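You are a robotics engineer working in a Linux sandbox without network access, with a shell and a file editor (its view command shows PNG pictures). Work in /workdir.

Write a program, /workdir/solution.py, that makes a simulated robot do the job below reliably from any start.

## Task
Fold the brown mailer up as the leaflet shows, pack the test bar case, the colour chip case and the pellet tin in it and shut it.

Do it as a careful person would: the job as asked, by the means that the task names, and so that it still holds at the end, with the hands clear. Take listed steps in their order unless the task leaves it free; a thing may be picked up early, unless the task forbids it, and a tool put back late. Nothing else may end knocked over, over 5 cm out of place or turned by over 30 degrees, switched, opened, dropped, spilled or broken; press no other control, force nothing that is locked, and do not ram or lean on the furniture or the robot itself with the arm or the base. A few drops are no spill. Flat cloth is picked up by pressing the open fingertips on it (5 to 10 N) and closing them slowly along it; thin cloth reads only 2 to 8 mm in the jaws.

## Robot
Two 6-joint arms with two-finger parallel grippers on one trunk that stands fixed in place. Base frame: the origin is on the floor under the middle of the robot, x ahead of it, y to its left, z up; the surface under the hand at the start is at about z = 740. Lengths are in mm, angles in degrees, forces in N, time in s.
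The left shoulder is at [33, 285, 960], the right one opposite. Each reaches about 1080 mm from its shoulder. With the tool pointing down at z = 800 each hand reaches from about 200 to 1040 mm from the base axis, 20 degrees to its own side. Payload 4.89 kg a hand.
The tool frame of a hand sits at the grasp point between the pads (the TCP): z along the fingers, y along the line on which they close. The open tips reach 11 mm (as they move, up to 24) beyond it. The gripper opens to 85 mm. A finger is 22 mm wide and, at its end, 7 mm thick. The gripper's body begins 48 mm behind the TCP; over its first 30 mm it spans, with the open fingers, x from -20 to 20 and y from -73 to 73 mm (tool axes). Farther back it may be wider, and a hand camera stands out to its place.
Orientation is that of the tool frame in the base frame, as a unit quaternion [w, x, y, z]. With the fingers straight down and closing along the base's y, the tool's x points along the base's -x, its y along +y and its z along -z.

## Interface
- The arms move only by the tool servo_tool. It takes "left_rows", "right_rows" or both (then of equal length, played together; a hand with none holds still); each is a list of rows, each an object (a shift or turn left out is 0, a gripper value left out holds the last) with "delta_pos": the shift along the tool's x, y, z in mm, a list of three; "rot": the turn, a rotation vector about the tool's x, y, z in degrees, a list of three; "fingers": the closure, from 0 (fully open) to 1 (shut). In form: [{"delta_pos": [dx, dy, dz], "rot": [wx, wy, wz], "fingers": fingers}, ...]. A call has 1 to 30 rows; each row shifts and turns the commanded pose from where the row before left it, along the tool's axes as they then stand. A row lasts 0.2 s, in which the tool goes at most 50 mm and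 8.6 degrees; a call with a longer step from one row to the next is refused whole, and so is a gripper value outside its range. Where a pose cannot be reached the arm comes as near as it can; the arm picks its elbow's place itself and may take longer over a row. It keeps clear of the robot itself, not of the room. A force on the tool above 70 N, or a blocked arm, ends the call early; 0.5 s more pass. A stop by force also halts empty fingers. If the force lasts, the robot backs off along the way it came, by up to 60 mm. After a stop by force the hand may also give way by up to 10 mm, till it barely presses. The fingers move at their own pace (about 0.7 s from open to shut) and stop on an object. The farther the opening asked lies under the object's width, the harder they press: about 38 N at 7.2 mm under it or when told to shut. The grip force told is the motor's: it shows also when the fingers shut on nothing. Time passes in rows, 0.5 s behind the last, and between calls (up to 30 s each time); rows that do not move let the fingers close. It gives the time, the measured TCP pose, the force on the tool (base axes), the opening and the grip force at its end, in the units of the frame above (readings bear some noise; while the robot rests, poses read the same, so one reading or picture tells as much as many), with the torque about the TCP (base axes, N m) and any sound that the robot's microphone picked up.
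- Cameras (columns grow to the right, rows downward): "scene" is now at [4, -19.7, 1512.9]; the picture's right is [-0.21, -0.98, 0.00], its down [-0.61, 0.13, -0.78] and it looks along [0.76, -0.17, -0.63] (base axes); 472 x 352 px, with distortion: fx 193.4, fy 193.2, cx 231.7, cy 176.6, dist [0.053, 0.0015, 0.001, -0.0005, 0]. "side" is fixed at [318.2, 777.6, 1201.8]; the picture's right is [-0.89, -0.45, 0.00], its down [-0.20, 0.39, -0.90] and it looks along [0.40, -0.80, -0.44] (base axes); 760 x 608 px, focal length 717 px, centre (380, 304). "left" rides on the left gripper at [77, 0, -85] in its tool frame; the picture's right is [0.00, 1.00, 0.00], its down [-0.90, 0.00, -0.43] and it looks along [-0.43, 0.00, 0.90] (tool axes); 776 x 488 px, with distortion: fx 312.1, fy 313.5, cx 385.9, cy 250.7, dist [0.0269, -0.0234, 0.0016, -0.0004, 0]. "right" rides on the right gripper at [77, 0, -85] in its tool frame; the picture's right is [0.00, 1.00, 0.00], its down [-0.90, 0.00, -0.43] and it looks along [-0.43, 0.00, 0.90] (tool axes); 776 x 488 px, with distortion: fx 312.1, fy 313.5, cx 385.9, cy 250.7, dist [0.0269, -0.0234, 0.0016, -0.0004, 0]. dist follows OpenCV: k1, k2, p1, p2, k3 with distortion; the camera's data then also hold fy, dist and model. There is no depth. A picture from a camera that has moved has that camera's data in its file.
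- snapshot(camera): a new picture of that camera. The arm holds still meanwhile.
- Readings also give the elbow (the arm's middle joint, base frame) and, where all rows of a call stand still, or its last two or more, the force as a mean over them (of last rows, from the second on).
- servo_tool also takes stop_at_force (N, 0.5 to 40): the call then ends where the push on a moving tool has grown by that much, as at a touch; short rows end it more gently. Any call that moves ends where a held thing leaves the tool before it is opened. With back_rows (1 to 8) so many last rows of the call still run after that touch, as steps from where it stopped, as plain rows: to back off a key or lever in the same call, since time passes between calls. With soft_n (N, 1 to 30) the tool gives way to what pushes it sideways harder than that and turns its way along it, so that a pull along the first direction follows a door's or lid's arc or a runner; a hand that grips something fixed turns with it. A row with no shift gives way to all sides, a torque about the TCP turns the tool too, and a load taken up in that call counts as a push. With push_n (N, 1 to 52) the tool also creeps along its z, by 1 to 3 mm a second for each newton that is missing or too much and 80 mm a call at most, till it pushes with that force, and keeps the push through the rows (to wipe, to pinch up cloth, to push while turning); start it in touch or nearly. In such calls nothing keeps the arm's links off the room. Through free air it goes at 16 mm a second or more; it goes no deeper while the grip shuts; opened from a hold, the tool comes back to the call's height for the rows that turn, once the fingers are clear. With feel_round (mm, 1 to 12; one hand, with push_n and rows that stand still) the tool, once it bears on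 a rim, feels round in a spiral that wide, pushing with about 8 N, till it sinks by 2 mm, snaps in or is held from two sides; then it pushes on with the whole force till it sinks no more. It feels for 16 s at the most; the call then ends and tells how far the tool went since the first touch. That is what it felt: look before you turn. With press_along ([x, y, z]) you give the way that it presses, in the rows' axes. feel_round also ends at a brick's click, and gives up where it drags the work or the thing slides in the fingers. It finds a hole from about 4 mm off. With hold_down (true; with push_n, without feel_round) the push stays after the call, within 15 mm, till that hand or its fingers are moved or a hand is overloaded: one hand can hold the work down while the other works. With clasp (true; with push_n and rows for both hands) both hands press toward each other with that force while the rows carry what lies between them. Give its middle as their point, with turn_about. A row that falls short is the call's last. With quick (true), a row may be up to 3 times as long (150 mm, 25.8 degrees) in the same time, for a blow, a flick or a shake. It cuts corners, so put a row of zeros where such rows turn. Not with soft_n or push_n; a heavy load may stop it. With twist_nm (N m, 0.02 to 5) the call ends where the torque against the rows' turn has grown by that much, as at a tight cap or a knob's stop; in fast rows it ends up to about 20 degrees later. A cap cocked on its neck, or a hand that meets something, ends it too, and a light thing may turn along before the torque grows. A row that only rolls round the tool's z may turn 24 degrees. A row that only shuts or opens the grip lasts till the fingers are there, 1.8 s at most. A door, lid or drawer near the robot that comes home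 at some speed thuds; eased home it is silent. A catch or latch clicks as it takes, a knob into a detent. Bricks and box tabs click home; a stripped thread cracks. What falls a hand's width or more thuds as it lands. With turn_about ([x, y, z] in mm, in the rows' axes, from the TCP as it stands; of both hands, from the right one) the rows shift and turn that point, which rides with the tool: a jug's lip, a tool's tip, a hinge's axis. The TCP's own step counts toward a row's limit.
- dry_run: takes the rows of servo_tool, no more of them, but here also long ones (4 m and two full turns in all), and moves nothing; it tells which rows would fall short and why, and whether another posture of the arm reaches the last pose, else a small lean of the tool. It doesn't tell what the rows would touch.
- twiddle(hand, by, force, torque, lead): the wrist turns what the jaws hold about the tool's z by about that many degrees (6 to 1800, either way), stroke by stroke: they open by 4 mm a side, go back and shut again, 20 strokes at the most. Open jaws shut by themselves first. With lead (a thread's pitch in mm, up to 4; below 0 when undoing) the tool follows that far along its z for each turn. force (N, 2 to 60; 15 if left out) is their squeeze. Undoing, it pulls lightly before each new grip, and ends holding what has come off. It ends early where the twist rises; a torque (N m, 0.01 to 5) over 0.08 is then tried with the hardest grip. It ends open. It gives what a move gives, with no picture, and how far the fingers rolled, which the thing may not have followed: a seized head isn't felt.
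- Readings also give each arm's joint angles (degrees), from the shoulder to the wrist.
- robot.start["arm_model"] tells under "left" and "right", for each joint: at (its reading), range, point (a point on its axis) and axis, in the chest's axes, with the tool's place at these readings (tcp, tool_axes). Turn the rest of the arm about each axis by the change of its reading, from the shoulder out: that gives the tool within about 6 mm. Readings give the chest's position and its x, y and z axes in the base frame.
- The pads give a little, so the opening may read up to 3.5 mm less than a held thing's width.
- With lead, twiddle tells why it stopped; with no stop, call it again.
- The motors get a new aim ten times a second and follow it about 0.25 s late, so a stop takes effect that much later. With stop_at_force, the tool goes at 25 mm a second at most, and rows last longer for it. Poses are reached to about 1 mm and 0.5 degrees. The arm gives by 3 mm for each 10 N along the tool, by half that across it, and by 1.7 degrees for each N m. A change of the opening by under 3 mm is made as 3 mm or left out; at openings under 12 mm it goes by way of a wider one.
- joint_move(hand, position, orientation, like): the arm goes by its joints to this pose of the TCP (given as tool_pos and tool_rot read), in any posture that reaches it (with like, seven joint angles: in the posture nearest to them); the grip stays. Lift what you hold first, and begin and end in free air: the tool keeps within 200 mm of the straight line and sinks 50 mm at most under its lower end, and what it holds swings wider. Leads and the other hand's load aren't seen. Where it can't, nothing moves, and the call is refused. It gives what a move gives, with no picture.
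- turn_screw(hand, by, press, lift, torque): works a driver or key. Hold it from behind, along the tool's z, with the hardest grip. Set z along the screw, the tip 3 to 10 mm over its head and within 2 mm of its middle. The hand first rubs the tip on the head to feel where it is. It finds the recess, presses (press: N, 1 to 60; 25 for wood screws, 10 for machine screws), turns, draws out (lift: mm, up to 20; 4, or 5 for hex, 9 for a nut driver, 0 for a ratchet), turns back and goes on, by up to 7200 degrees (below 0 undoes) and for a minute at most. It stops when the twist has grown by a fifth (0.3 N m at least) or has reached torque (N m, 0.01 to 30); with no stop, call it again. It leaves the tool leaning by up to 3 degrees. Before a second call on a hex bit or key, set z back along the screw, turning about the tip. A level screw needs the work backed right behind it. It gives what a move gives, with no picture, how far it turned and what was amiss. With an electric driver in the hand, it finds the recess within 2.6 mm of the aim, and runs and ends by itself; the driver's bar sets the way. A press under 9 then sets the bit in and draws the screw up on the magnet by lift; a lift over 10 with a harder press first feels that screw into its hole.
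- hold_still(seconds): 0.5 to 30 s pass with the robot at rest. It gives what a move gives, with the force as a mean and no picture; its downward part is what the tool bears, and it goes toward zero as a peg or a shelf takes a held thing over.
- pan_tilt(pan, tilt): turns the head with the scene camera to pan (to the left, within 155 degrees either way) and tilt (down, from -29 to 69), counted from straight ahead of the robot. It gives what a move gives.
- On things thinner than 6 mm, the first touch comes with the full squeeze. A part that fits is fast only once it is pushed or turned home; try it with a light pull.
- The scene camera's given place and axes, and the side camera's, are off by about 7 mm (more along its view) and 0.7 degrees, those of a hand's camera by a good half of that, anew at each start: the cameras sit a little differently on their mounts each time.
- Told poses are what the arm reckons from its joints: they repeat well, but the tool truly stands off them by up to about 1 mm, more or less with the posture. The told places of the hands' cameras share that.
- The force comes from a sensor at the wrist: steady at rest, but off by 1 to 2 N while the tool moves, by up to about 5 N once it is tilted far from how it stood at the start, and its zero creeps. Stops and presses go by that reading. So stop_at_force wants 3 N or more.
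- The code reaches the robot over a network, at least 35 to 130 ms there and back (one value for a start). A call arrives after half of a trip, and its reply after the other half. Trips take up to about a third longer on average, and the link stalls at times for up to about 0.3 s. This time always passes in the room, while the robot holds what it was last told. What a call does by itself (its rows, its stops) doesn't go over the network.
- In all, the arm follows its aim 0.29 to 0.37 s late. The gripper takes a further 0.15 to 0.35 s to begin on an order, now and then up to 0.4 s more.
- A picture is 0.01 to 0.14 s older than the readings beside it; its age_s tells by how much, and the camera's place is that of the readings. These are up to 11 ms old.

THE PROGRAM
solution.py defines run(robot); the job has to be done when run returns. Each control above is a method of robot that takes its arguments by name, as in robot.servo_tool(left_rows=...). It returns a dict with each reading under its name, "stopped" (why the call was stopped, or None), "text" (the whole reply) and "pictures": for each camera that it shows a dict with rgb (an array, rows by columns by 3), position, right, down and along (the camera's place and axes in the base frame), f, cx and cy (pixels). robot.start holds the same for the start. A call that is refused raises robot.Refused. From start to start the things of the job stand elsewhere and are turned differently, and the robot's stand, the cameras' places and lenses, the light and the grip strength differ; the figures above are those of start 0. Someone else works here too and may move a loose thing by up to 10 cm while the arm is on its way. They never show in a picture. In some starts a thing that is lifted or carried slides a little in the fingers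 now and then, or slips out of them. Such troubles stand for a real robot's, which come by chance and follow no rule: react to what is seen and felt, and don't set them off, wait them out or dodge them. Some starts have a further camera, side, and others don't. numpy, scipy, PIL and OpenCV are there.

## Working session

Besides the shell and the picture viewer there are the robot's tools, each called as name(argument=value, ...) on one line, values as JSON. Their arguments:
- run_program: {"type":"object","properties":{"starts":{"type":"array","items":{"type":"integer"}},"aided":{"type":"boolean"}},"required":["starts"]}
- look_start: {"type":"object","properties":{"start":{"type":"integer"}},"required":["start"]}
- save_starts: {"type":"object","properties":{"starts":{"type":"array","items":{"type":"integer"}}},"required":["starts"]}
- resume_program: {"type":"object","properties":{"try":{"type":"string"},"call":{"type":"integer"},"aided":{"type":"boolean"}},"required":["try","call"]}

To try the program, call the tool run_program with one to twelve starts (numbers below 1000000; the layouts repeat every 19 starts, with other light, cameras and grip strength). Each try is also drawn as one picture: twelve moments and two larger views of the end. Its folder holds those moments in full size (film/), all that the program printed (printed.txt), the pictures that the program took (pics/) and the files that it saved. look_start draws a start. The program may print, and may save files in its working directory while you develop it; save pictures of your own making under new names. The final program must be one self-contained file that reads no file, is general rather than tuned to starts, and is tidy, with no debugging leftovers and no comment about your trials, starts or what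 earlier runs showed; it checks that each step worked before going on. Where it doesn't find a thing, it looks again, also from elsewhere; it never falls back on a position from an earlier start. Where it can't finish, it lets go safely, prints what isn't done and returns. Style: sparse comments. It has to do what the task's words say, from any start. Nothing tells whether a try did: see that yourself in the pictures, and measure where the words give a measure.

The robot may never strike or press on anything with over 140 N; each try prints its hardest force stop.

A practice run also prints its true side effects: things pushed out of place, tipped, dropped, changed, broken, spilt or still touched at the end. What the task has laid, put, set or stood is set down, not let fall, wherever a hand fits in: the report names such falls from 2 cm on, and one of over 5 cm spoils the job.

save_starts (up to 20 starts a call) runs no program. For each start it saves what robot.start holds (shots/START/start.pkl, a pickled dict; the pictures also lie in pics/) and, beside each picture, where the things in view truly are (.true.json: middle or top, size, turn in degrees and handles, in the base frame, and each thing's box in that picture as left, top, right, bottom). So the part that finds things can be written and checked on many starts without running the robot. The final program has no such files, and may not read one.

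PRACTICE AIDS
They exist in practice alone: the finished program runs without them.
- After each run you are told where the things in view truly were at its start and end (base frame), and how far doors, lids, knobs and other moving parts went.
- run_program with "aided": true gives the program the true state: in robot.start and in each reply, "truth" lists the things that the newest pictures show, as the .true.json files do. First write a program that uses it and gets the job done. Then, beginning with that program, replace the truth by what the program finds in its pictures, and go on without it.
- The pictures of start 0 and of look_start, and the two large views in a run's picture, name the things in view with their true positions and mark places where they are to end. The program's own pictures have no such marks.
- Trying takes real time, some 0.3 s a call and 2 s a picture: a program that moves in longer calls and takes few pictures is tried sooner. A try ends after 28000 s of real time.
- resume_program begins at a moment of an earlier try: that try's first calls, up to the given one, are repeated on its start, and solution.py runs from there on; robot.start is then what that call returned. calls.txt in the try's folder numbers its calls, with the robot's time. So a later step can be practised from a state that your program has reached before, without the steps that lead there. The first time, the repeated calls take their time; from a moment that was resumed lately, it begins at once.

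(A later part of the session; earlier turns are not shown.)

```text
truly, parts that move: brown mailer front wall turns from 90 (shut) to 0 (open) degrees: 0 at the start, 0 to 156.4 on the way, 89.2 at the end; brown mailer right front ear turns from 90 (shut) to 0 (open) degrees: -0 at the start, -63.1 to 148.2 on the way, 89.5 at the end; brown mailer right outer wall turns from 90 (shut) to 0 (open) degrees: -0 at the start, -0.1 to 90.4 on the way, 89.6 at the end; brown mailer left front ear turns from 90 (shut) to 0 (open) degrees: -0 at the start, -63.1 to 148.7 on the way, 89.5 at the end; brown mailer right wall top turns from 90 (shut) to 0 (open) degrees: 0 at the start, -0.2 to 94.5 on the way, 92.2 at the end; brown mailer tuck flap turns from 90 (shut) to 0 (open) degrees: -0 at the start, -0.3 to 117.5 on the way, 88.4 at the end; brown mailer right inner wall turns from 90 (shut) to 0 (open) degrees: 0 at the start, 0 to 110.3 on the way, 87.1 at the end; brown mailer right lid wing turns from 90 (shut) to 0 (open) degrees: 0 at the start, -11.7 to 153.1 on the way, 89 at the end

start 41: the program ran to its end; ended at 958 s after 368 calls; force stops 0; side effects: none; picture: runs/046_start41/film.png
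truly, at the start (base frame, mm): brown mailer middle [554.0, -22.0, 741.0], turned -89.0 degrees; test bar case middle [461.0, 320.0, 749.0], turned 12.0 degrees; brown mailer inside top [558.0, -22.0, 743.0], turned -89.0 degrees; colour chip case middle [763.0, 309.0, 748.0], turned -124.0 degrees; pellet tin middle [725.0, -374.0, 749.0], turned 35.0 degrees; brown mailer right back ear middle [643.0, -140.0, 741.0], turned to 0.0 degrees (shut 90.0, open 0.0); brown mailer right lid wing middle [731.0, -129.0, 741.0], turned to 0.0 degrees (shut 90.0, open 0.0); brown mailer right wall top middle [557.0, -187.0, 741.0], turned to 0.0 degrees (shut 90.0, open 0.0); brown mailer right inner wall middle [557.0, -221.0, 741.0], turned to 0.0 degrees (shut 90.0, open 0.0); brown mailer right outer wall middle [556.0, -152.0, 741.0], turned to -0.0 degrees (shut 90.0, open 0.0); brown mailer left inner wall middle [551.0, 177.0, 741.0], turned to 0.0 degrees (shut 90.0, open 0.0); brown mailer left wall top middle [552.0, 143.0, 741.0], turned to 0.0 degrees (shut 90.0, open 0.0); brown mailer lid middle [729.0, -19.0, 741.0], turned to -0.0 degrees (shut 90.0, open 0.0); brown mailer back wall middle [642.0, -20.0, 741.0], turned to -0.0 degrees (shut 90.0, open 0.0); brown mailer left outer wall middle [552.0, 108.0, 741.0], turned to -0.0 degrees (shut 90.0, open 0.0); brown mailer left front ear middle [466.0, 97.0, 741.0], turned to -0.0 degrees (shut 90.0, open 0.0)
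truly, at the end (base frame, mm): brown mailer middle [553.0, -8.0, 741.0], turned -90.0 degrees; test bar case middle [555.0, 45.0, 752.0], turned 2.0 degrees; brown mailer inside top [557.0, -8.0, 743.0], turned -90.0 degrees; colour chip case middle [557.0, -65.0, 751.0], turned 180.0 degrees; pellet tin middle [552.0, -3.0, 752.0], turned -9.0 degrees; brown mailer right wall top middle [553.0, -103.0, 804.0], turned to 91.9 degrees (shut 90.0, open 0.0); brown mailer left wall top middle [553.0, 87.0, 804.0], turned to 92.7 degrees (shut 90.0, open 0.0); brown mailer right lid wing middle [554.0, -95.0, 779.0], turned to 90.1 degrees (shut 90.0, open 0.0); brown mailer right back ear middle [584.0, -103.0, 771.0], turned to 89.5 degrees (shut 90.0, open 0.0); brown mailer left lid wing middle [554.0, 79.0, 779.0], turned to 89.0 degrees (shut 90.0, open 0.0); brown mailer left back ear middle [583.0, 87.0, 771.0], turned to 89.5 degrees (shut 90.0, open 0.0); brown mailer right outer wall middle [553.0, -107.0, 773.0], turned to 89.6 degrees (shut 90.0, open 0.0); brown mailer left outer wall middle [553.0, 91.0, 773.0], turned to 89.6 degrees (shut 90.0, open 0.0); brown mailer right inner wall middle [553.0, -99.0, 773.0], turned to 87.5 degrees (shut 90.0, open 0.0); brown mailer left inner wall middle [553.0, 83.0, 773.0], turned to 86.6 degrees (shut 90.0, open 0.0); brown mailer right front ear middle [522.0, -103.0, 772.0], turned to 89.5 degrees (shut 90.0, open 0.0)
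truly, parts that move: brown mailer right back ear turns from 90 (shut) to 0 (open) degrees: 0 at the start, -47.2 to 153.5 on the way, 89.5 at the end; brown mailer right lid wing turns from 90 (shut) to 0 (open) degrees: 0 at the start, -13.1 to 154.9 on the way, 90.1 at the end; brown mailer right wall top turns from 90 (shut) to 0 (open) degrees: 0 at the start, -0.2 to 95.9 on the way, 91.9 at the end; brown mailer right inner wall turns from 90 (shut) to 0 (open) degrees: 0 at the start, 0 to 109.8 on the way, 87.5 at the end; brown mailer right outer wall turns from 90 (shut) to 0 (open) degrees: -0 at the start, -0 to 90.4 on the way, 89.6 at the end; brown mailer left inner wall turns from 90 (shut) to 0 (open) degrees: 0 at the start, 0 to 107 on the way, 86.6 at the end; brown mailer left wall top turns from 90 (shut) to 0 (open) degrees: 0 at the start, -1.4 to 98.7 on the way, 92.7 at the end; brown mailer lid turns from 90 (shut) to 0 (open) degrees: -0 at the start, -4.8 to 91.2 on the way, 91.2 at the end

start 42: the program ran to its end; ended at 1128 s after 450 calls; force stops 0; side effects: none; picture: runs/046_start42/film.png
truly, at the start (base frame, mm): brown mailer middle [731.0, 6.0, 741.0], turned -97.0 degrees; test bar case middle [694.0, 476.0, 749.0], turned -69.0 degrees; brown mailer inside top [735.0, 6.0, 743.0], turned -97.0 degrees; colour chip case middle [861.0, 442.0, 748.0], turned 20.0 degrees; pellet tin middle [645.0, -272.0, 749.0], turned 32.0 degrees; brown mailer right front ear middle [631.0, -103.0, 741.0], turned to -0.0 degrees (shut 90.0, open 0.0); brown mailer right inner wall middle [707.0, -192.0, 741.0], turned to 0.0 degrees (shut 90.0, open 0.0); brown mailer left inner wall middle [755.0,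 204.0, 741.0], turned to 0.0 degrees (shut 90.0, open 0.0); brown mailer right wall top middle [711.0, -157.0, 741.0], turned to 0.0 degrees (shut 90.0, open 0.0); brown mailer right outer wall middle [716.0, -123.0, 741.0], turned to -0.0 degrees (shut 90.0, open 0.0); brown mailer left wall top middle [751.0, 170.0, 741.0], turned to 0.0 degrees (shut 90.0, open 0.0); brown mailer left front ear middle [660.0, 136.0, 741.0], turned to -0.0 degrees (shut 90.0, open 0.0); brown mailer left outer wall middle [747.0, 135.0, 741.0], turned to -0.0 degrees (shut 90.0, open 0.0); brown mailer front wall middle [644.0, 17.0, 741.0], turned to 0.0 degrees (shut 90.0, open 0.0); brown mailer right back ear middle [803.0, -123.0, 741.0], turned to 0.0 degrees (shut 90.0, open 0.0); brown mailer left back ear middle [832.0, 115.0, 741.0], turned to 0.0 degrees (shut 90.0, open 0.0)
truly, at the end (base frame, mm): brown mailer middle [624.0, -16.0, 741.0], turned -103.0 degrees; test bar case middle [637.0, 37.0, 752.0], turned -12.0 degrees; brown mailer inside top [628.0, -17.0, 743.0], turned -103.0 degrees; colour chip case middle [608.0, -58.0, 751.0], turned -16.0 degrees; pellet tin middle [622.0, -9.0, 752.0], turned -26.0 degrees; brown mailer right lid wing middle [611.0, -122.0, 829.0], turned to -31.3 degrees (shut 90.0, open 0.0); brown mailer right wall top middle [592.0, -158.0, 787.0], turned to 46.9 degrees (shut 90.0, open 0.0); brown mailer right inner wall middle [599.0, -129.0, 798.0], turned to 77.3 degrees (shut 90.0, open 0.0); brown mailer left wall top middle [644.0, 77.0, 805.0], turned to 88.1 degrees (shut 90.0, open 0.0); brown mailer left front ear middle [613.0, 84.0, 772.0], turned to 89.5 degrees (shut 90.0, open 0.0); brown mailer left lid wing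 middle [645.0, 69.0, 795.0], turned to 89.7 degrees (shut 90.0, open 0.0); brown mailer right outer wall middle [597.0, -135.0, 762.0], turned to 41.3 degrees (shut 90.0, open 0.0); brown mailer left outer wall middle [645.0, 81.0, 773.0], turned to 89.5 degrees (shut 90.0, open 0.0); brown mailer left inner wall middle [644.0, 74.0, 774.0], turned to 91.3 degrees (shut 90.0, open 0.0); brown mailer right back ear middle [641.0, -106.0, 773.0], turned to 114.6 degrees (shut 90.0, open 0.0); brown mailer right front ear middle [572.0, -89.0, 772.0], turned to 118.0 degrees (shut 90.0, open 0.0)
truly, parts that move: brown mailer right front ear turns from 90 (shut) to 0 (open) degrees: -0 at the start, -59.5 to 150.8 on the way, 118 at the end; brown mailer right inner wall turns from 90 (shut) to 0 (open) degrees: 0 at the start, 0 to 109.5 on the way, 77.3 at the end; brown mailer left inner wall turns from 90 (shut) to 0 (open) degrees: 0 at the start, 0 to 109.4 on the way, 91.3 at the end; brown mailer right wall top turns from 90 (shut) to 0 (open) degrees: 0 at the start, -0.1 to 94.5 on the way, 46.9 at the end; brown mailer right outer wall turns from 90 (shut) to 0 (open) degrees: -0 at the start, -0 to 90.3 on the way, 41.3 at the end; brown mailer left wall top turns from 90 (shut) to 0 (open) degrees: 0 at the start, -1.5 to 97.4 on the way, 88.1 at the end; brown mailer left front ear turns from 90 (shut) to 0 (open) degrees: -0 at the start, -59.5 to 148.8 on the way, 89.5 at the end; brown mailer left outer wall turns from 90 (shut) to 0 (open) degrees: -0 at the start, -0 to 90.4 on the way, 89.5 at the end

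start 43: the program ran to its end; ended at 1063 s after 432 calls; force stops 0; side effects: none; picture: runs/046_start43/film.png
truly, at the start (base frame, mm): brown mailer middle [726.0, -27.0, 741.0], turned -84.0 degrees; test bar case middle [685.0, 302.0, 749.0], turned 114.0 degrees; brown mailer inside top [730.0, -27.0, 743.0], turned -84.0 degrees; colour chip case middle [817.0, 254.0, 748.0], turned 138.0 degrees; pellet tin middle [895.0, -385.0, 749.0], turned -126.0 degrees; brown mailer right inner wall middle [747.0, -225.0, 741.0], turned to 0.0 degrees (shut 90.0, open 0.0); brown mailer right front ear middle [653.0, -155.0, 741.0], turned to -0.0 degrees (shut 90.0, open 0.0); brown mailer right wall top middle [744.0, -191.0, 741.0], turned to 0.0 degrees (shut 90.0, open 0.0); brown mailer right outer wall middle [740.0, -156.0, 741.0], turned to -0.0 degrees (shut 90.0, open 0.0); brown mailer left inner wall middle [706.0, 171.0, 741.0], turned to 0.0 degrees (shut 90.0, open 0.0); brown mailer left wall top middle [709.0, 137.0, 741.0], turned to 0.0 degrees (shut 90.0, open 0.0); brown mailer left front ear middle [628.0, 83.0, 741.0], turned to -0.0 degrees (shut 90.0, open 0.0); brown mailer right back ear middle [825.0, -137.0, 741.0], turned to 0.0 degrees (shut 90.0, open 0.0); brown mailer left outer wall middle [713.0, 102.0, 741.0], turned to -0.0 degrees (shut 90.0, open 0.0); brown mailer front wall middle [639.0, -36.0, 741.0], turned to 0.0 degrees (shut 90.0, open 0.0); brown mailer left back ear middle [800.0, 101.0, 741.0], turned to 0.0 degrees (shut 90.0, open 0.0)
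truly, at the end (base frame, mm): brown mailer middle [639.0, -2.0, 741.0], turned -91.0 degrees; test bar case middle [643.0, 49.0, 752.0], turned -179.0 degrees; brown mailer inside top [643.0, -2.0, 743.0], turned -91.0 degrees; colour chip case middle [641.0, -51.0, 751.0], turned 178.0 degrees; pellet tin middle [639.0, 1.0, 752.0], turned -170.0 degrees; brown mailer right wall top middle [638.0, -97.0, 804.0], turned to 92.2 degrees (shut 90.0, open 0.0); brown mailer left wall top middle [640.0, 93.0, 804.0], turned to 93.3 degrees (shut 90.0, open 0.0); brown mailer right lid wing middle [639.0, -89.0, 779.0], turned to 89.5 degrees (shut 90.0, open 0.0); brown mailer left lid wing middle [641.0, 85.0, 779.0], turned to 89.0 degrees (shut 90.0, open 0.0); brown mailer right back ear middle [669.0, -97.0, 771.0], turned to 89.5 degrees (shut 90.0, open 0.0); brown mailer left back ear middle [671.0, 93.0, 771.0], turned to 89.5 degrees (shut 90.0, open 0.0); brown mailer right outer wall middle [638.0, -101.0, 773.0], turned to 89.6 degrees (shut 90.0, open 0.0); brown mailer left outer wall middle [640.0, 96.0, 773.0], turned to 89.6 degrees (shut 90.0, open 0.0); brown mailer right inner wall middle [638.0, -93.0, 773.0], turned to 87.1 degrees (shut 90.0, open 0.0); brown mailer left inner wall middle [640.0, 89.0, 773.0], turned to 86.0 degrees (shut 90.0, open 0.0); brown mailer right front ear middle [606.0, -97.0, 772.0], turned to 89.5 degrees (shut 90.0, open 0.0)
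truly, parts that move: brown mailer right inner wall turns from 90 (shut) to 0 (open) degrees: 0 at the start, 0 to 102.6 on the way, 87.1 at the end; brown mailer right front ear turns from 90 (shut) to 0 (open) degrees: -0 at the start, -63.8 to 151 on the way, 89.5 at the end; brown mailer right wall top turns from 90 (shut) to 0 (open) degrees: 0 at the start, -0.2 to 94.1 on the way, 92.2 at the end; brown mailer right outer wall turns from 90 (shut) to 0 (open) degrees: -0 at the start, -0 to 90.4 on the way, 89.6 at the end; brown mailer left inner wall turns from 90 (shut) to 0 (open) degrees: 0 at the start, 0 to 100.7 on the way, 86 at the end; brown mailer left wall top turns from 90 (shut) to 0 (open) degrees: 0 at the start, -1.4 to 98.1 on the way, 93.3 at the end; brown mailer left front ear turns from 90 (shut) to 0 (open) degrees: -0 at the start, -63.8 to 150.8 on the way, 89.5 at the end; brown mailer right back ear turns from 90 (shut) to 0 (open) degrees: 0 at the start, -42.3 to 148.8 on the way, 89.5 at the end

start 48: the program ran to its end; ended at 1003 s after 401 calls; force stops 0; side effects: none; picture: runs/046_start48/film.png
truly, at the start (base frame, mm): brown mailer middle [499.0, 25.0, 741.0], turned -99.0 degrees; test bar case middle [789.0, 173.0, 749.0], turned 94.0 degrees; brown mailer inside top [503.0, 24.0, 743.0], turned -99.0 degrees; colour chip case middle [566.0, 374.0, 748.0], turned 85.0 degrees; pellet tin middle [780.0, -221.0, 749.0], turned 53.0 degrees; brown mailer right back ear middle [566.0, -107.0, 741.0], turned to 0.0 degrees (shut 90.0, open 0.0); brown mailer right wall top middle [474.0, -138.0, 741.0], turned to 0.0 degrees (shut 90.0, open 0.0); brown mailer right outer wall middle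 [479.0, -104.0, 741.0], turned to -0.0 degrees (shut 90.0, open 0.0); brown mailer right inner wall middle [469.0, -172.0, 741.0], turned to 0.0 degrees (shut 90.0, open 0.0); brown mailer right lid wing middle [655.0, -111.0, 741.0], turned to 0.0 degrees (shut 90.0, open 0.0); brown mailer right front ear middle [395.0, -81.0, 741.0], turned to -0.0 degrees (shut 90.0, open 0.0); brown mailer back wall middle [586.0, 11.0, 741.0], turned to -0.0 degrees (shut 90.0, open 0.0); brown mailer lid middle [672.0, -2.0, 741.0], turned to -0.0 degrees (shut 90.0, open 0.0); brown mailer front wall middle [412.0, 38.0, 741.0], turned to 0.0 degrees (shut 90.0, open 0.0); brown mailer left inner wall middle [530.0, 221.0, 741.0], turned to 0.0 degrees (shut 90.0, open 0.0); brown mailer tuck flap middle [753.0, -15.0, 741.0], turned to -0.0 degrees (shut 90.0, open 0.0)
truly, at the end (base frame, mm): brown mailer middle [551.0, 3.0, 741.0], turned -91.0 degrees; test bar case middle [556.0, 54.0, 752.0], turned -180.0 degrees; brown mailer inside top [555.0, 3.0, 743.0], turned -91.0 degrees; colour chip case middle [552.0, -47.0, 751.0], turned -2.0 degrees; pellet tin middle [550.0, 4.0, 752.0], turned 8.0 degrees; brown mailer left wall top middle [553.0, 98.0, 804.0], turned to 93.1 degrees (shut 90.0, open 0.0); brown mailer right wall top middle [549.0, -93.0, 805.0], turned to 89.9 degrees (shut 90.0, open 0.0); brown mailer left lid wing middle [553.0, 90.0, 779.0], turned to 89.6 degrees (shut 90.0, open 0.0); brown mailer left back ear middle [583.0, 97.0, 771.0], turned to 89.5 degrees (shut 90.0, open 0.0); brown mailer right lid wing middle [550.0, -85.0, 779.0], turned to 89.0 degrees (shut 90.0, open 0.0); brown mailer left outer wall middle [553.0, 101.0, 773.0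], turned to 89.6 degrees (shut 90.0, open 0.0); brown mailer right back ear middle [580.0, -93.0, 771.0], turned to 89.5 degrees (shut 90.0, open 0.0); brown mailer right outer wall middle [549.0, -96.0, 773.0], turned to 89.6 degrees (shut 90.0, open 0.0); brown mailer left inner wall middle [553.0, 94.0, 773.0], turned to 86.3 degrees (shut 90.0, open 0.0); brown mailer right inner wall middle [549.0, -89.0, 774.0], turned to 89.4 degrees (shut 90.0, open 0.0); brown mailer left front ear middle [521.0, 98.0, 772.0], turned to 89.5 degrees (shut 90.0, open 0.0)
truly, parts that move: brown mailer right back ear turns from 90 (shut) to 0 (open) degrees: 0 at the start, -48.9 to 147.4 on the way, 89.5 at the end; brown mailer right wall top turns from 90 (shut) to 0 (open) degrees: 0 at the start, -0.2 to 95.1 on the way, 89.9 at the end; brown mailer right outer wall turns from 90 (shut) to 0 (open) degrees: -0 at the start, -0 to 90.4 on the way, 89.6 at the end; brown mailer right inner wall turns from 90 (shut) to 0 (open) degrees: 0 at the start, 0 to 109.5 on the way, 89.4 at the end; brown mailer right lid wing turns from 90 (shut) to 0 (open) degrees: 0 at the start, -10.4 to 149.2 on the way, 89 at the end; brown mailer right front ear turns from 90 (shut) to 0 (open) degrees: -0 at the start, -58.5 to 150.1 on the way, 89.5 at the end; brown mailer back wall turns from 90 (shut) to 0 (open) degrees: -0 at the start, -0 to 153.4 on the way, 91.2 at the end; brown mailer lid turns from 90 (shut) to 0 (open) degrees: -0 at the start, -4 to 91.2 on the way, 91.2 at the end

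start 49: the program ran to its end; ended at 1038 s after 420 calls; force stops 0; side effects: none; picture: runs/046_start49/film.png
truly, at the start (base frame, mm): brown mailer middle [700.0, -6.0, 741.0], turned -33.0 degrees; test bar case middle [592.0, 323.0, 749.0], turned -139.0 degrees; brown mailer inside top [702.0, -3.0, 743.0], turned -33.0 degrees; colour chip case middle [777.0, 376.0, 748.0], turned 120.0 degrees; pellet tin middle [608.0, -422.0, 749.0], turned -77.0 degrees; brown mailer front wall middle [651.0, -80.0, 741.0], turned to 0.0 degrees (shut 90.0, open 0.0); brown mailer left front ear middle [552.0, -13.0, 741.0], turned to -0.0 degrees (shut 90.0, open 0.0); brown mailer left inner wall middle [533.0, 103.0, 741.0], turned to 0.0 degrees (shut 90.0, open 0.0); brown mailer left back ear middle [647.0, 132.0, 741.0], turned to 0.0 degrees (shut 90.0, open 0.0); brown mailer left wall top middle [562.0, 84.0, 741.0], turned to 0.0 degrees (shut 90.0, open 0.0); brown mailer left lid wing middle [704.0, 200.0, 741.0], turned to 0.0 degrees (shut 90.0, open 0.0); brown mailer left outer wall middle [591.0, 65.0, 741.0], turned to -0.0 degrees (shut 90.0, open 0.0); brown mailer right front ear middle [752.0, -145.0, 741.0], turned to -0.0 degrees (shut 90.0, open 0.0); brown mailer back wall middle [748.0, 67.0, 741.0], turned to -0.0 degrees (shut 90.0, open 0.0); brown mailer lid middle [795.0, 139.0, 741.0], turned to -0.0 degrees (shut 90.0, open 0.0); brown mailer right outer wall middle [808.0, -78.0, 741.0], turned to -0.0 degrees (shut 90.0, open 0.0)
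truly, at the end (base frame, mm): brown mailer middle [568.0, -3.0, 741.0], turned -88.0 degrees; test bar case middle [570.0, 50.0, 752.0], turned -178.0 degrees; brown mailer inside top [572.0, -2.0, 743.0], turned -88.0 degrees; colour chip case middle [573.0, -52.0, 751.0], turned -179.0 degrees; pellet tin middle [568.0, -2.0, 752.0], turned -122.0 degrees; brown mailer right wall top middle [572.0, -98.0, 804.0], turned to 92.0 degrees (shut 90.0, open 0.0); brown mailer left wall top middle [565.0, 93.0, 804.0], turned to 92.7 degrees (shut 90.0, open 0.0); brown mailer right lid wing middle [572.0, -90.0, 779.0], turned to 89.0 degrees (shut 90.0, open 0.0); brown mailer right back ear middle [602.0, -96.0, 771.0], turned to 89.5 degrees (shut 90.0, open 0.0); brown mailer left lid wing middle [566.0, 85.0, 779.0], turned to 89.0 degrees (shut 90.0, open 0.0); brown mailer right outer wall middle [572.0, -101.0, 773.0], turned to 89.6 degrees (shut 90.0, open 0.0); brown mailer left back ear middle [596.0, 94.0, 771.0], turned to 89.5 degrees (shut 90.0, open 0.0); brown mailer left outer wall middle [565.0, 96.0, 773.0], turned to 89.6 degrees (shut 90.0, open 0.0); brown mailer right inner wall middle [571.0, -94.0, 773.0], turned to 87.4 degrees (shut 90.0, open 0.0); brown mailer left inner wall middle [565.0, 89.0, 773.0], turned to 86.7 degrees (shut 90.0, open 0.0); brown mailer right front ear middle [540.0, -99.0, 772.0], turned to 89.5 degrees (shut 90.0, open 0.0)
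truly, parts that move: brown mailer front wall turns from 90 (shut) to 0 (open) degrees: 0 at the start, 0 to 156.7 on the way, 89.2 at the end; brown mailer left front ear turns from 90 (shut) to 0 (open) degrees: -0 at the start, -64.3 to 151.8 on the way, 89.5 at the end; brown mailer left inner wall turns from 90 (shut) to 0 (open) degrees: 0 at the start, 0 to 110 on the way, 86.7 at the end; brown mailer left back ear turns from 90 (shut) to 0 (open) degrees: 0 at the start, -48.2 to 147.8 on the way, 89.5 at the end; brown mailer left wall top turns from 90 (shut) to 0 (open) degrees: 0 at the start, -1.5 to 98.2 on the way, 92.7 at the end; brown mailer left lid wing turns from 90 (shut) to 0 (open) degrees: 0 at the start, 0 to 153.2 on the way, 89 at the end; brown mailer left outer wall turns from 90 (shut) to 0 (open) degrees: -0 at the start, -0 to 90.4 on the way, 89.6 at the end; brown mailer right front ear turns from 90 (shut) to 0 (open) degrees: -0 at the start, -64.3 to 151.5 on the way, 89.5 at the end

start 50: the program ran to its end; ended at 1043 s after 431 calls; force stops 0; side effects: none; picture: runs/046_start50/film.png
truly, at the start (base frame, mm): brown mailer middle [705.0, -36.0, 741.0], turned -104.0 degrees; test bar case middle [814.0, 381.0, 749.0], turned 67.0 degrees; brown mailer inside top [709.0, -37.0, 743.0], turned -104.0 degrees; colour chip case middle [954.0, 141.0, 748.0], turned -139.0 degrees; pellet tin middle [790.0, -315.0, 749.0], turned 8.0 degrees; brown mailer right front ear middle [592.0, -132.0, 741.0], turned to -0.0 degrees (shut 90.0, open 0.0); brown mailer right inner wall middle [658.0, -230.0, 741.0], turned to 0.0 degrees (shut 90.0, open 0.0); brown mailer right wall top middle [666.0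, -196.0, 741.0], turned to 0.0 degrees (shut 90.0, open 0.0); brown mailer left front ear middle [649.0, 101.0, 741.0], turned to -0.0 degrees (shut 90.0, open 0.0); brown mailer right outer wall middle [674.0, -163.0, 741.0], turned to -0.0 degrees (shut 90.0, open 0.0); brown mailer left inner wall middle [752.0, 157.0, 741.0], turned to 0.0 degrees (shut 90.0, open 0.0); brown mailer left wall top middle [744.0, 124.0, 741.0], turned to 0.0 degrees (shut 90.0, open 0.0); brown mailer left outer wall middle [736.0, 90.0, 741.0], turned to -0.0 degrees (shut 90.0, open 0.0); brown mailer front wall middle [620.0, -16.0, 741.0], turned to 0.0 degrees (shut 90.0, open 0.0); brown mailer right back ear middle [761.0, -173.0, 741.0], turned to 0.0 degrees (shut 90.0, open 0.0); brown mailer left back ear middle [817.0, 60.0, 741.0], turned to 0.0 degrees (shut 90.0, open 0.0)
truly, at the end (base frame, mm): brown mailer middle [637.0, 0.0, 741.0], turned -90.0 degrees; test bar case middle [640.0, 53.0, 752.0], turned 0.0 degrees; brown mailer inside top [641.0, 0.0, 743.0], turned -90.0 degrees; colour chip case middle [637.0, -50.0, 751.0], turned 179.0 degrees; pellet tin middle [635.0, 2.0, 752.0], turned -36.0 degrees; brown mailer right wall top middle [636.0, -95.0, 805.0], turned to 89.9 degrees (shut 90.0, open 0.0); brown mailer left wall top middle [637.0, 95.0, 804.0], turned to 92.8 degrees (shut 90.0, open 0.0); brown mailer right lid wing middle [637.0, -87.0, 779.0], turned to 89.0 degrees (shut 90.0, open 0.0); brown mailer right back ear middle [667.0, -95.0, 771.0], turned to 89.5 degrees (shut 90.0, open 0.0); brown mailer left lid wing middle [637.0, 88.0, 779.0], turned to 89.0 degrees (shut 90.0, open 0.0); brown mailer right outer wall middle [636.0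, -98.0, 773.0], turned to 89.6 degrees (shut 90.0, open 0.0); brown mailer left back ear middle [667.0, 95.0, 771.0], turned to 89.5 degrees (shut 90.0, open 0.0); brown mailer left outer wall middle [637.0, 99.0, 773.0], turned to 89.6 degrees (shut 90.0, open 0.0); brown mailer right inner wall middle [636.0, -91.0, 774.0], turned to 89.4 degrees (shut 90.0, open 0.0); brown mailer left inner wall middle [637.0, 92.0, 773.0], turned to 86.6 degrees (shut 90.0, open 0.0); brown mailer right front ear middle [605.0, -95.0, 772.0], turned to 89.5 degrees (shut 90.0, open 0.0)
truly, parts that move: brown mailer right front ear turns from 90 (shut) to 0 (open) degrees: -0 at the start, -58.4 to 149.6 on the way, 89.5 at the end; brown mailer right inner wall turns from 90 (shut) to 0 (open) degrees: 0 at the start, 0 to 109.5 on the way, 89.4 at the end; brown mailer right wall top turns from 90 (shut) to 0 (open) degrees: 0 at the start, -0.2 to 95.9 on the way, 89.9 at the end; brown mailer left front ear turns from 90 (shut) to 0 (open) degrees: -0 at the start, -58.4 to 149.7 on the way, 89.5 at the end; brown mailer right outer wall turns from 90 (shut) to 0 (open) degrees: -0 at the start, -0 to 90.4 on the way, 89.6 at the end; brown mailer left inner wall turns from 90 (shut) to 0 (open) degrees: 0 at the start, 0 to 109.3 on the way, 86.6 at the end; brown mailer left wall top turns from 90 (shut) to 0 (open) degrees: 0 at the start, -1.5 to 98.2 on the way, 92.8 at the end; brown mailer left outer wall turns from 90 (shut) to 0 (open) degrees: -0 at the start, -0 to 90.4 on the way, 89.6 at the end

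start 52: the program ran to its end; ended at 1075 s after 446 calls; force stops 0; side effects: none; picture: runs/046_start52/film.png
truly, at the start (base frame, mm): brown mailer middle [706.0, 8.0, 741.0], turned -116.0 degrees; test bar case middle [727.0, 291.0, 749.0], turned -134.0 degrees; brown mailer inside top [710.0, 6.0, 743.0], turned -116.0 degrees; colour chip case middle [853.0, 309.0, 748.0], turned -54.0 degrees; pellet tin middle [692.0, -309.0, 749.0], turned -132.0 degrees; brown mailer left front ear middle [680.0, 153.0, 741.0], turned to -0.0 degrees (shut 90.0, open 0.0); brown mailer left inner wall middle [793.0, 187.0, 741.0], turned to 0.0 degrees (shut 90.0, open 0.0); brown mailer left wall top middle [778.0, 156.0, 741.0], turned to 0.0 degrees (shut 90.0, open 0.0); brown mailer right inner wall middle [620.0, -172.0, 741.0], turned to 0.0 degrees (shut 90.0, open 0.0); brown mailer left outer wall middle [763.0, 125.0, 741.0], turned to -0.0 degrees (shut 90.0, open 0.0); brown mailer right wall top middle [634.0, -141.0, 741.0], turned to 0.0 degrees (shut 90.0, open 0.0); brown mailer right front ear middle [576.0, -63.0, 741.0], turned to -0.0 degrees (shut 90.0, open 0.0); brown mailer right outer wall middle [650.0, -109.0, 741.0], turned to -0.0 degrees (shut 90.0, open 0.0); brown mailer front wall middle [627.0, 46.0, 741.0], turned to 0.0 degrees (shut 90.0, open 0.0); brown mailer right back ear middle [732.0, -138.0, 741.0], turned to 0.0 degrees (shut 90.0, open 0.0); brown mailer left back ear middle [836.0, 78.0, 741.0], turned to 0.0 degrees (shut 90.0, open 0.0)
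truly, at the end (base frame, mm): brown mailer middle [639.0, -1.0, 741.0], turned -91.0 degrees; test bar case middle [642.0, 50.0, 752.0], turned -180.0 degrees; brown mailer inside top [643.0, -1.0, 743.0], turned -91.0 degrees; colour chip case middle [641.0, -50.0, 751.0], turned -3.0 degrees; pellet tin middle [640.0, 2.0, 752.0], turned -176.0 degrees; brown mailer right wall top middle [636.0, -97.0, 804.0], turned to 92.9 degrees (shut 90.0, open 0.0); brown mailer left wall top middle [641.0, 94.0, 804.0], turned to 92.1 degrees (shut 90.0, open 0.0); brown mailer right lid wing middle [637.0, -89.0, 779.0], turned to 89.0 degrees (shut 90.0, open 0.0); brown mailer right back ear middle [667.0, -97.0, 771.0], turned to 89.5 degrees (shut 90.0, open 0.0); brown mailer right outer wall middle [636.0, -100.0, 773.0], turned to 89.6 degrees (shut 90.0, open 0.0); brown mailer left lid wing middle [642.0, 86.0, 779.0], turned to 89.1 degrees (shut 90.0, open 0.0); brown mailer left back ear middle [672.0, 93.0, 771.0], turned to 89.5 degrees (shut 90.0, open 0.0); brown mailer right inner wall middle [636.0, -93.0, 773.0], turned to 86.5 degrees (shut 90.0, open 0.0); brown mailer left outer wall middle [641.0, 97.0, 773.0], turned to 89.6 degrees (shut 90.0, open 0.0); brown mailer left inner wall middle [641.0, 90.0, 773.0], turned to 87.2 degrees (shut 90.0, open 0.0); brown mailer right front ear middle [605.0, -96.0, 772.0], turned to 89.5 degrees (shut 90.0, open 0.0)
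truly, parts that move: brown mailer left front ear turns from 90 (shut) to 0 (open) degrees: -0 at the start, -58.9 to 150 on the way, 89.5 at the end; brown mailer left inner wall turns from 90 (shut) to 0 (open) degrees: 0 at the start, 0 to 110.2 on the way, 87.2 at the end; brown mailer left wall top turns from 90 (shut) to 0 (open) degrees: 0 at the start, -1.5 to 99.4 on the way, 92.1 at the end; brown mailer right inner wall turns from 90 (shut) to 0 (open) degrees: 0 at the start, 0 to 110.5 on the way, 86.5 at the end; brown mailer left outer wall turns from 90 (shut) to 0 (open) degrees: -0 at the start, -0 to 90.4 on the way, 89.6 at the end; brown mailer right wall top turns from 90 (shut) to 0 (open) degrees: 0 at the start, -0.2 to 94.7 on the way, 92.9 at the end; brown mailer right front ear turns from 90 (shut) to 0 (open) degrees: -0 at the start, -58.9 to 149.7 on the way, 89.5 at the end; brown mailer right outer wall turns from 90 (shut) to 0 (open) degrees: -0 at the start, -0 to 90.4 on the way, 89.6 at the end

start 56: the program ran to its end; ended at 1171 s after 484 calls; force stops 0; side effects: none; picture: runs/046_start56/film.png
truly, at the start (base frame, mm): brown mailer middle [767.0, 77.0, 741.0], turned 133.0 degrees; test bar case middle [602.0, 360.0, 749.0], turned 44.0 degrees; brown mailer inside top [764.0, 74.0, 743.0], turned 133.0 degrees; colour chip case middle [718.0, 437.0, 748.0], turned 71.0 degrees; pellet tin middle [807.0, -281.0, 749.0], turned 0.0 degrees; brown mailer tuck flap middle [580.0, -99.0, 741.0], turned to -0.0 degrees (shut 90.0, open 0.0); brown mailer lid middle [640.0, -42.0, 741.0], turned to -0.0 degrees (shut 90.0, open 0.0); brown mailer right lid wing middle [564.0, 38.0, 741.0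], turned to 0.0 degrees (shut 90.0, open 0.0); brown mailer left lid wing middle [715.0, -123.0, 741.0], turned to 0.0 degrees (shut 90.0, open 0.0); brown mailer right inner wall middle [630.0, 222.0, 741.0], turned to 0.0 degrees (shut 90.0, open 0.0); brown mailer back wall middle [703.0, 17.0, 741.0], turned to -0.0 degrees (shut 90.0, open 0.0); brown mailer right wall top middle [654.0, 197.0, 741.0], turned to 0.0 degrees (shut 90.0, open 0.0); brown mailer right back ear middle [621.0, 105.0, 741.0], turned to 0.0 degrees (shut 90.0, open 0.0); brown mailer left back ear middle [786.0, -70.0, 741.0], turned to 0.0 degrees (shut 90.0, open 0.0); brown mailer right outer wall middle [678.0, 172.0, 741.0], turned to -0.0 degrees (shut 90.0, open 0.0); brown mailer right front ear middle [747.0, 224.0, 741.0], turned to -0.0 degrees (shut 90.0, open 0.0)
truly, at the end (base frame, mm): brown mailer middle [640.0, -1.0, 741.0], turned -91.0 degrees; test bar case middle [644.0, 51.0, 752.0], turned 0.0 degrees; brown mailer inside top [644.0, -1.0, 743.0], turned -91.0 degrees; colour chip case middle [642.0, -50.0, 751.0], turned 0.0 degrees; pellet tin middle [639.0, 1.0, 752.0], turned -44.0 degrees; brown mailer right wall top middle [639.0, -97.0, 804.0], turned to 91.7 degrees (shut 90.0, open 0.0); brown mailer left wall top middle [641.0, 94.0, 805.0], turned to 89.2 degrees (shut 90.0, open 0.0); brown mailer right lid wing middle [639.0, -89.0, 779.0], turned to 89.0 degrees (shut 90.0, open 0.0); brown mailer right back ear middle [669.0, -97.0, 771.0], turned to 89.5 degrees (shut 90.0, open 0.0); brown mailer left lid wing middle [641.0, 86.0, 779.0], turned to 89.0 degrees (shut 90.0, open 0.0); brown mailer left back ear middle [671.0, 93.0, 771.0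], turned to 89.5 degrees (shut 90.0, open 0.0); brown mailer right outer wall middle [638.0, -100.0, 773.0], turned to 89.6 degrees (shut 90.0, open 0.0); brown mailer left outer wall middle [641.0, 97.0, 773.0], turned to 89.6 degrees (shut 90.0, open 0.0); brown mailer right inner wall middle [639.0, -93.0, 773.0], turned to 87.7 degrees (shut 90.0, open 0.0); brown mailer left inner wall middle [641.0, 90.0, 774.0], turned to 90.1 degrees (shut 90.0, open 0.0); brown mailer right front ear middle [607.0, -96.0, 772.0], turned to 89.5 degrees (shut 90.0, open 0.0)
truly, parts that move: brown mailer tuck flap turns from 90 (shut) to 0 (open) degrees: -0 at the start, -0 to 117.7 on the way, 88.4 at the end; brown mailer lid turns from 90 (shut) to 0 (open) degrees: -0 at the start, -3.6 to 91.2 on the way, 91.2 at the end; brown mailer right lid wing turns from 90 (shut) to 0 (open) degrees: 0 at the start, -11.5 to 152.8 on the way, 89 at the end; brown mailer left lid wing turns from 90 (shut) to 0 (open) degrees: 0 at the start, 0 to 153.3 on the way, 89 at the end; brown mailer right inner wall turns from 90 (shut) to 0 (open) degrees: 0 at the start, 0 to 110.6 on the way, 87.7 at the end; brown mailer back wall turns from 90 (shut) to 0 (open) degrees: -0 at the start, -0 to 151.6 on the way, 91.2 at the end; brown mailer right wall top turns from 90 (shut) to 0 (open) degrees: 0 at the start, -0.2 to 93.9 on the way, 91.7 at the end; brown mailer right back ear turns from 90 (shut) to 0 (open) degrees: 0 at the start, -42.3 to 150.2 on the way, 89.5 at the end

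start 57: the program ran to its end; ended at 1099 s after 443 calls; force stops 0; side effects: none; picture: runs/046_start57/film.png
truly, at the start (base frame, mm): brown mailer middle [683.0, -95.0, 741.0], turned -75.0 degrees; test bar case middle [701.0, 358.0, 749.0], turned 173.0 degrees; brown mailer inside top [687.0, -94.0, 743.0], turned -75.0 degrees; colour chip case middle [714.0, 210.0, 748.0], turned 110.0 degrees; pellet tin middle [647.0, -422.0, 749.0], turned -138.0 degrees; brown mailer left inner wall middle [630.0, 97.0, 741.0], turned to 0.0 degrees (shut 90.0, open 0.0); brown mailer left wall top middle [639.0, 64.0, 741.0], turned to 0.0 degrees (shut 90.0, open 0.0); brown mailer right front ear middle [631.0, -234.0, 741.0], turned to -0.0 degrees (shut 90.0, open 0.0); brown mailer front wall middle [598.0, -119.0, 741.0], turned to 0.0 degrees (shut 90.0, open 0.0); brown mailer right outer wall middle [718.0, -221.0, 741.0], turned to -0.0 degrees (shut 90.0, open 0.0); brown mailer left outer wall middle [648.0, 30.0, 741.0], turned to -0.0 degrees (shut 90.0, open 0.0); brown mailer left back ear middle [735.0, 43.0, 741.0], turned to 0.0 degrees (shut 90.0, open 0.0); brown mailer right wall top middle [727.0, -254.0, 741.0], turned to 0.0 degrees (shut 90.0, open 0.0); brown mailer right inner wall middle [736.0, -287.0, 741.0], turned to 0.0 degrees (shut 90.0, open 0.0); brown mailer left lid wing middle [822.0, 57.0, 741.0], turned to 0.0 degrees (shut 90.0, open 0.0); brown mailer left front ear middle [568.0, -3.0, 741.0], turned to -0.0 degrees (shut 90.0, open 0.0)
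truly, at the end (base frame, mm): brown mailer middle [622.0, -12.0, 741.0], turned -89.0 degrees; test bar case middle [625.0, 41.0, 752.0], turned -178.0 degrees; brown mailer inside top [626.0, -12.0, 743.0], turned -89.0 degrees; colour chip case middle [625.0, -61.0, 751.0], turned 180.0 degrees; pellet tin middle [622.0, -8.0, 752.0], turned 177.0 degrees; brown mailer right wall top middle [624.0, -107.0, 804.0], turned to 92.5 degrees (shut 90.0, open 0.0); brown mailer left wall top middle [621.0, 83.0, 804.0], turned to 92.3 degrees (shut 90.0, open 0.0); brown mailer right lid wing middle [624.0, -99.0, 779.0], turned to 89.6 degrees (shut 90.0, open 0.0); brown mailer right back ear middle [654.0, -107.0, 771.0], turned to 89.5 degrees (shut 90.0, open 0.0); brown mailer right outer wall middle [624.0, -110.0, 773.0], turned to 89.6 degrees (shut 90.0, open 0.0); brown mailer left lid wing middle [622.0, 76.0, 779.0], turned to 89.0 degrees (shut 90.0, open 0.0); brown mailer left back ear middle [652.0, 84.0, 771.0], turned to 89.5 degrees (shut 90.0, open 0.0); brown mailer left outer wall middle [621.0, 87.0, 773.0], turned to 89.6 degrees (shut 90.0, open 0.0); brown mailer right inner wall middle [624.0, -103.0, 773.0], turned to 86.9 degrees (shut 90.0, open 0.0); brown mailer left inner wall middle [621.0, 80.0, 773.0], turned to 87.1 degrees (shut 90.0, open 0.0); brown mailer right front ear middle [592.0, -107.0, 772.0], turned to 89.5 degrees (shut 90.0, open 0.0)
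truly, parts that move: brown mailer left inner wall turns from 90 (shut) to 0 (open) degrees: 0 at the start, 0 to 109 on the way, 87.1 at the end; brown mailer left wall top turns from 90 (shut) to 0 (open) degrees: 0 at the start, -1.4 to 98.2 on the way, 92.3 at the end; brown mailer right front ear turns from 90 (shut) to 0 (open) degrees: -0 at the start, -63.6 to 150.7 on the way, 89.5 at the end; brown mailer front wall turns from 90 (shut) to 0 (open) degrees: 0 at the start, 0 to 156.5 on the way, 89.2 at the end; brown mailer right outer wall turns from 90 (shut) to 0 (open) degrees: -0 at the start, -0 to 90.4 on the way, 89.6 at the end; brown mailer left outer wall turns from 90 (shut) to 0 (open) degrees: -0 at the start, -0.3 to 90.4 on the way, 89.6 at the end; brown mailer left back ear turns from 90 (shut) to 0 (open) degrees: 0 at the start, -46.3 to 148.3 on the way, 89.5 at the end; brown mailer right wall top turns from 90 (shut) to 0 (open) degrees: 0 at the start, -0.3 to 94.8 on the way, 92.5 at the end
```

```bash
cd /workdir; for d in runs/046*; do echo "== $d"; grep -v "^   c \|^  look\|^  see\|^STEP\|^  z\|^  cal\|^  spots\|SOUND\|left the tool" $d/log.txt | cut -c1-150; done; for d in runs/044* runs/046*; do echo "== $d $(awk '/^STEP/{s=$2" "$4} /SOUND/{printf "[%s %s:", s,$2; for(i=3;i<=NF;i++) if($i~/click/) printf "c"; else if($i~/thud/) printf "T"; printf "] "}' $d/log.txt)"; done
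```

```text
== runs/046_start38
The mailer is folded, packed and shut.
END t=992 real=1797
== runs/046_start39
pack the pellet tin: the pellet tin was not gripped squarely
The mailer is folded, packed and shut.
END t=1124 real=2055
== runs/046_start40
lift the lid off the table: not yet done
The mailer is folded, packed and shut.
END t=1163 real=2165
== runs/046_start41
The mailer is folded, packed and shut.
END t=958 real=1870
== runs/046_start42
lock the left inner wall: the holding hand did not meet the card where it should
shut the lid: the lid met something
shut the lid: the holding hand did not meet the card where it should
shut the lid: the holding hand did not meet the card where it should
shut the lid: the holding hand did not meet the card where it should
shut the lid: the holding hand did not meet the card where it should
Not done: could not shut the lid; the steps after it are left undone too.
END t=1128 real=2203
== runs/046_start43
The mailer is folded, packed and shut.
END t=1063 real=2044
== runs/046_start48
The mailer is folded, packed and shut.
END t=1002 real=1964
== runs/046_start49
The mailer is folded, packed and shut.
END t=1037 real=1909
== runs/046_start50
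The mailer is folded, packed and shut.
END t=1043 real=1923
== runs/046_start52
The mailer is folded, packed and shut.
END t=1075 real=2020
== runs/046_start56
lift the lid off the table: not yet done
The mailer is folded, packed and shut.
END t=1171 real=2265
== runs/046_start57
lift the lid off the table: not yet done
The mailer is folded, packed and shut.
END t=1099 real=2038
== runs/044_start20 [lock right 276:cc] [lock left 304:cc] 
== runs/044_start24 [lock right 250:cc] [lock left 273:cc] 
== runs/044_start25 [lock right 255:cc] [lock left 275:cc] 
== runs/044_start26 [lock right 246:cc] [lock left 266:cc] 
== runs/044_start27 [lock right 253:cc] [lock left 277:cc] 
== runs/044_start28 [lock right 242:cc] [lock left 262:cc] 
== runs/044_start31 [lock right 252:cc] [lock left 270:cc] 
== runs/044_start32 [lock right 235:cc] [lock left 259:cc] 
== runs/044_start33 [lock right 285:cc] [lock left 307:cc] 
== runs/044_start34 [lock right 276:cc] [lock left 303:cc] 
== runs/044_start35 [lock right 247:cc] [lock left 270:cc] 
== runs/044_start36 [lock right 230:cc] [lock left 257:cc] 
== runs/046_start38 [lock right 216:cc] [lock left 243:cc] 
== runs/046_start39 [lock right 269:cc] [lock left 292:cc] 
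== runs/046_start40 [lock right 285:cc] [lock left 304:cc] 
== runs/046_start41 [lock right 201:cc] [lock left 221:cc] 
== runs/046_start42 [lock left 275:cc] 
== runs/046_start43 [lock right 248:cc] [lock left 271:cc] 
== runs/046_start48 [lock right 222:cc] [lock left 241:cc] 
== runs/046_start49 [lock right 238:cc] [lock left 261:cc] 
== runs/046_start50 [lock right 251:cc] [lock left 275:cc] 
== runs/046_start52 [lock right 265:cc] [lock left 288:cc] 
== runs/046_start56 [lock right 304:cc] [lock left 323:cc] 
== runs/046_start57 [lock right 241:cc] [lock left 264:cc] 
```

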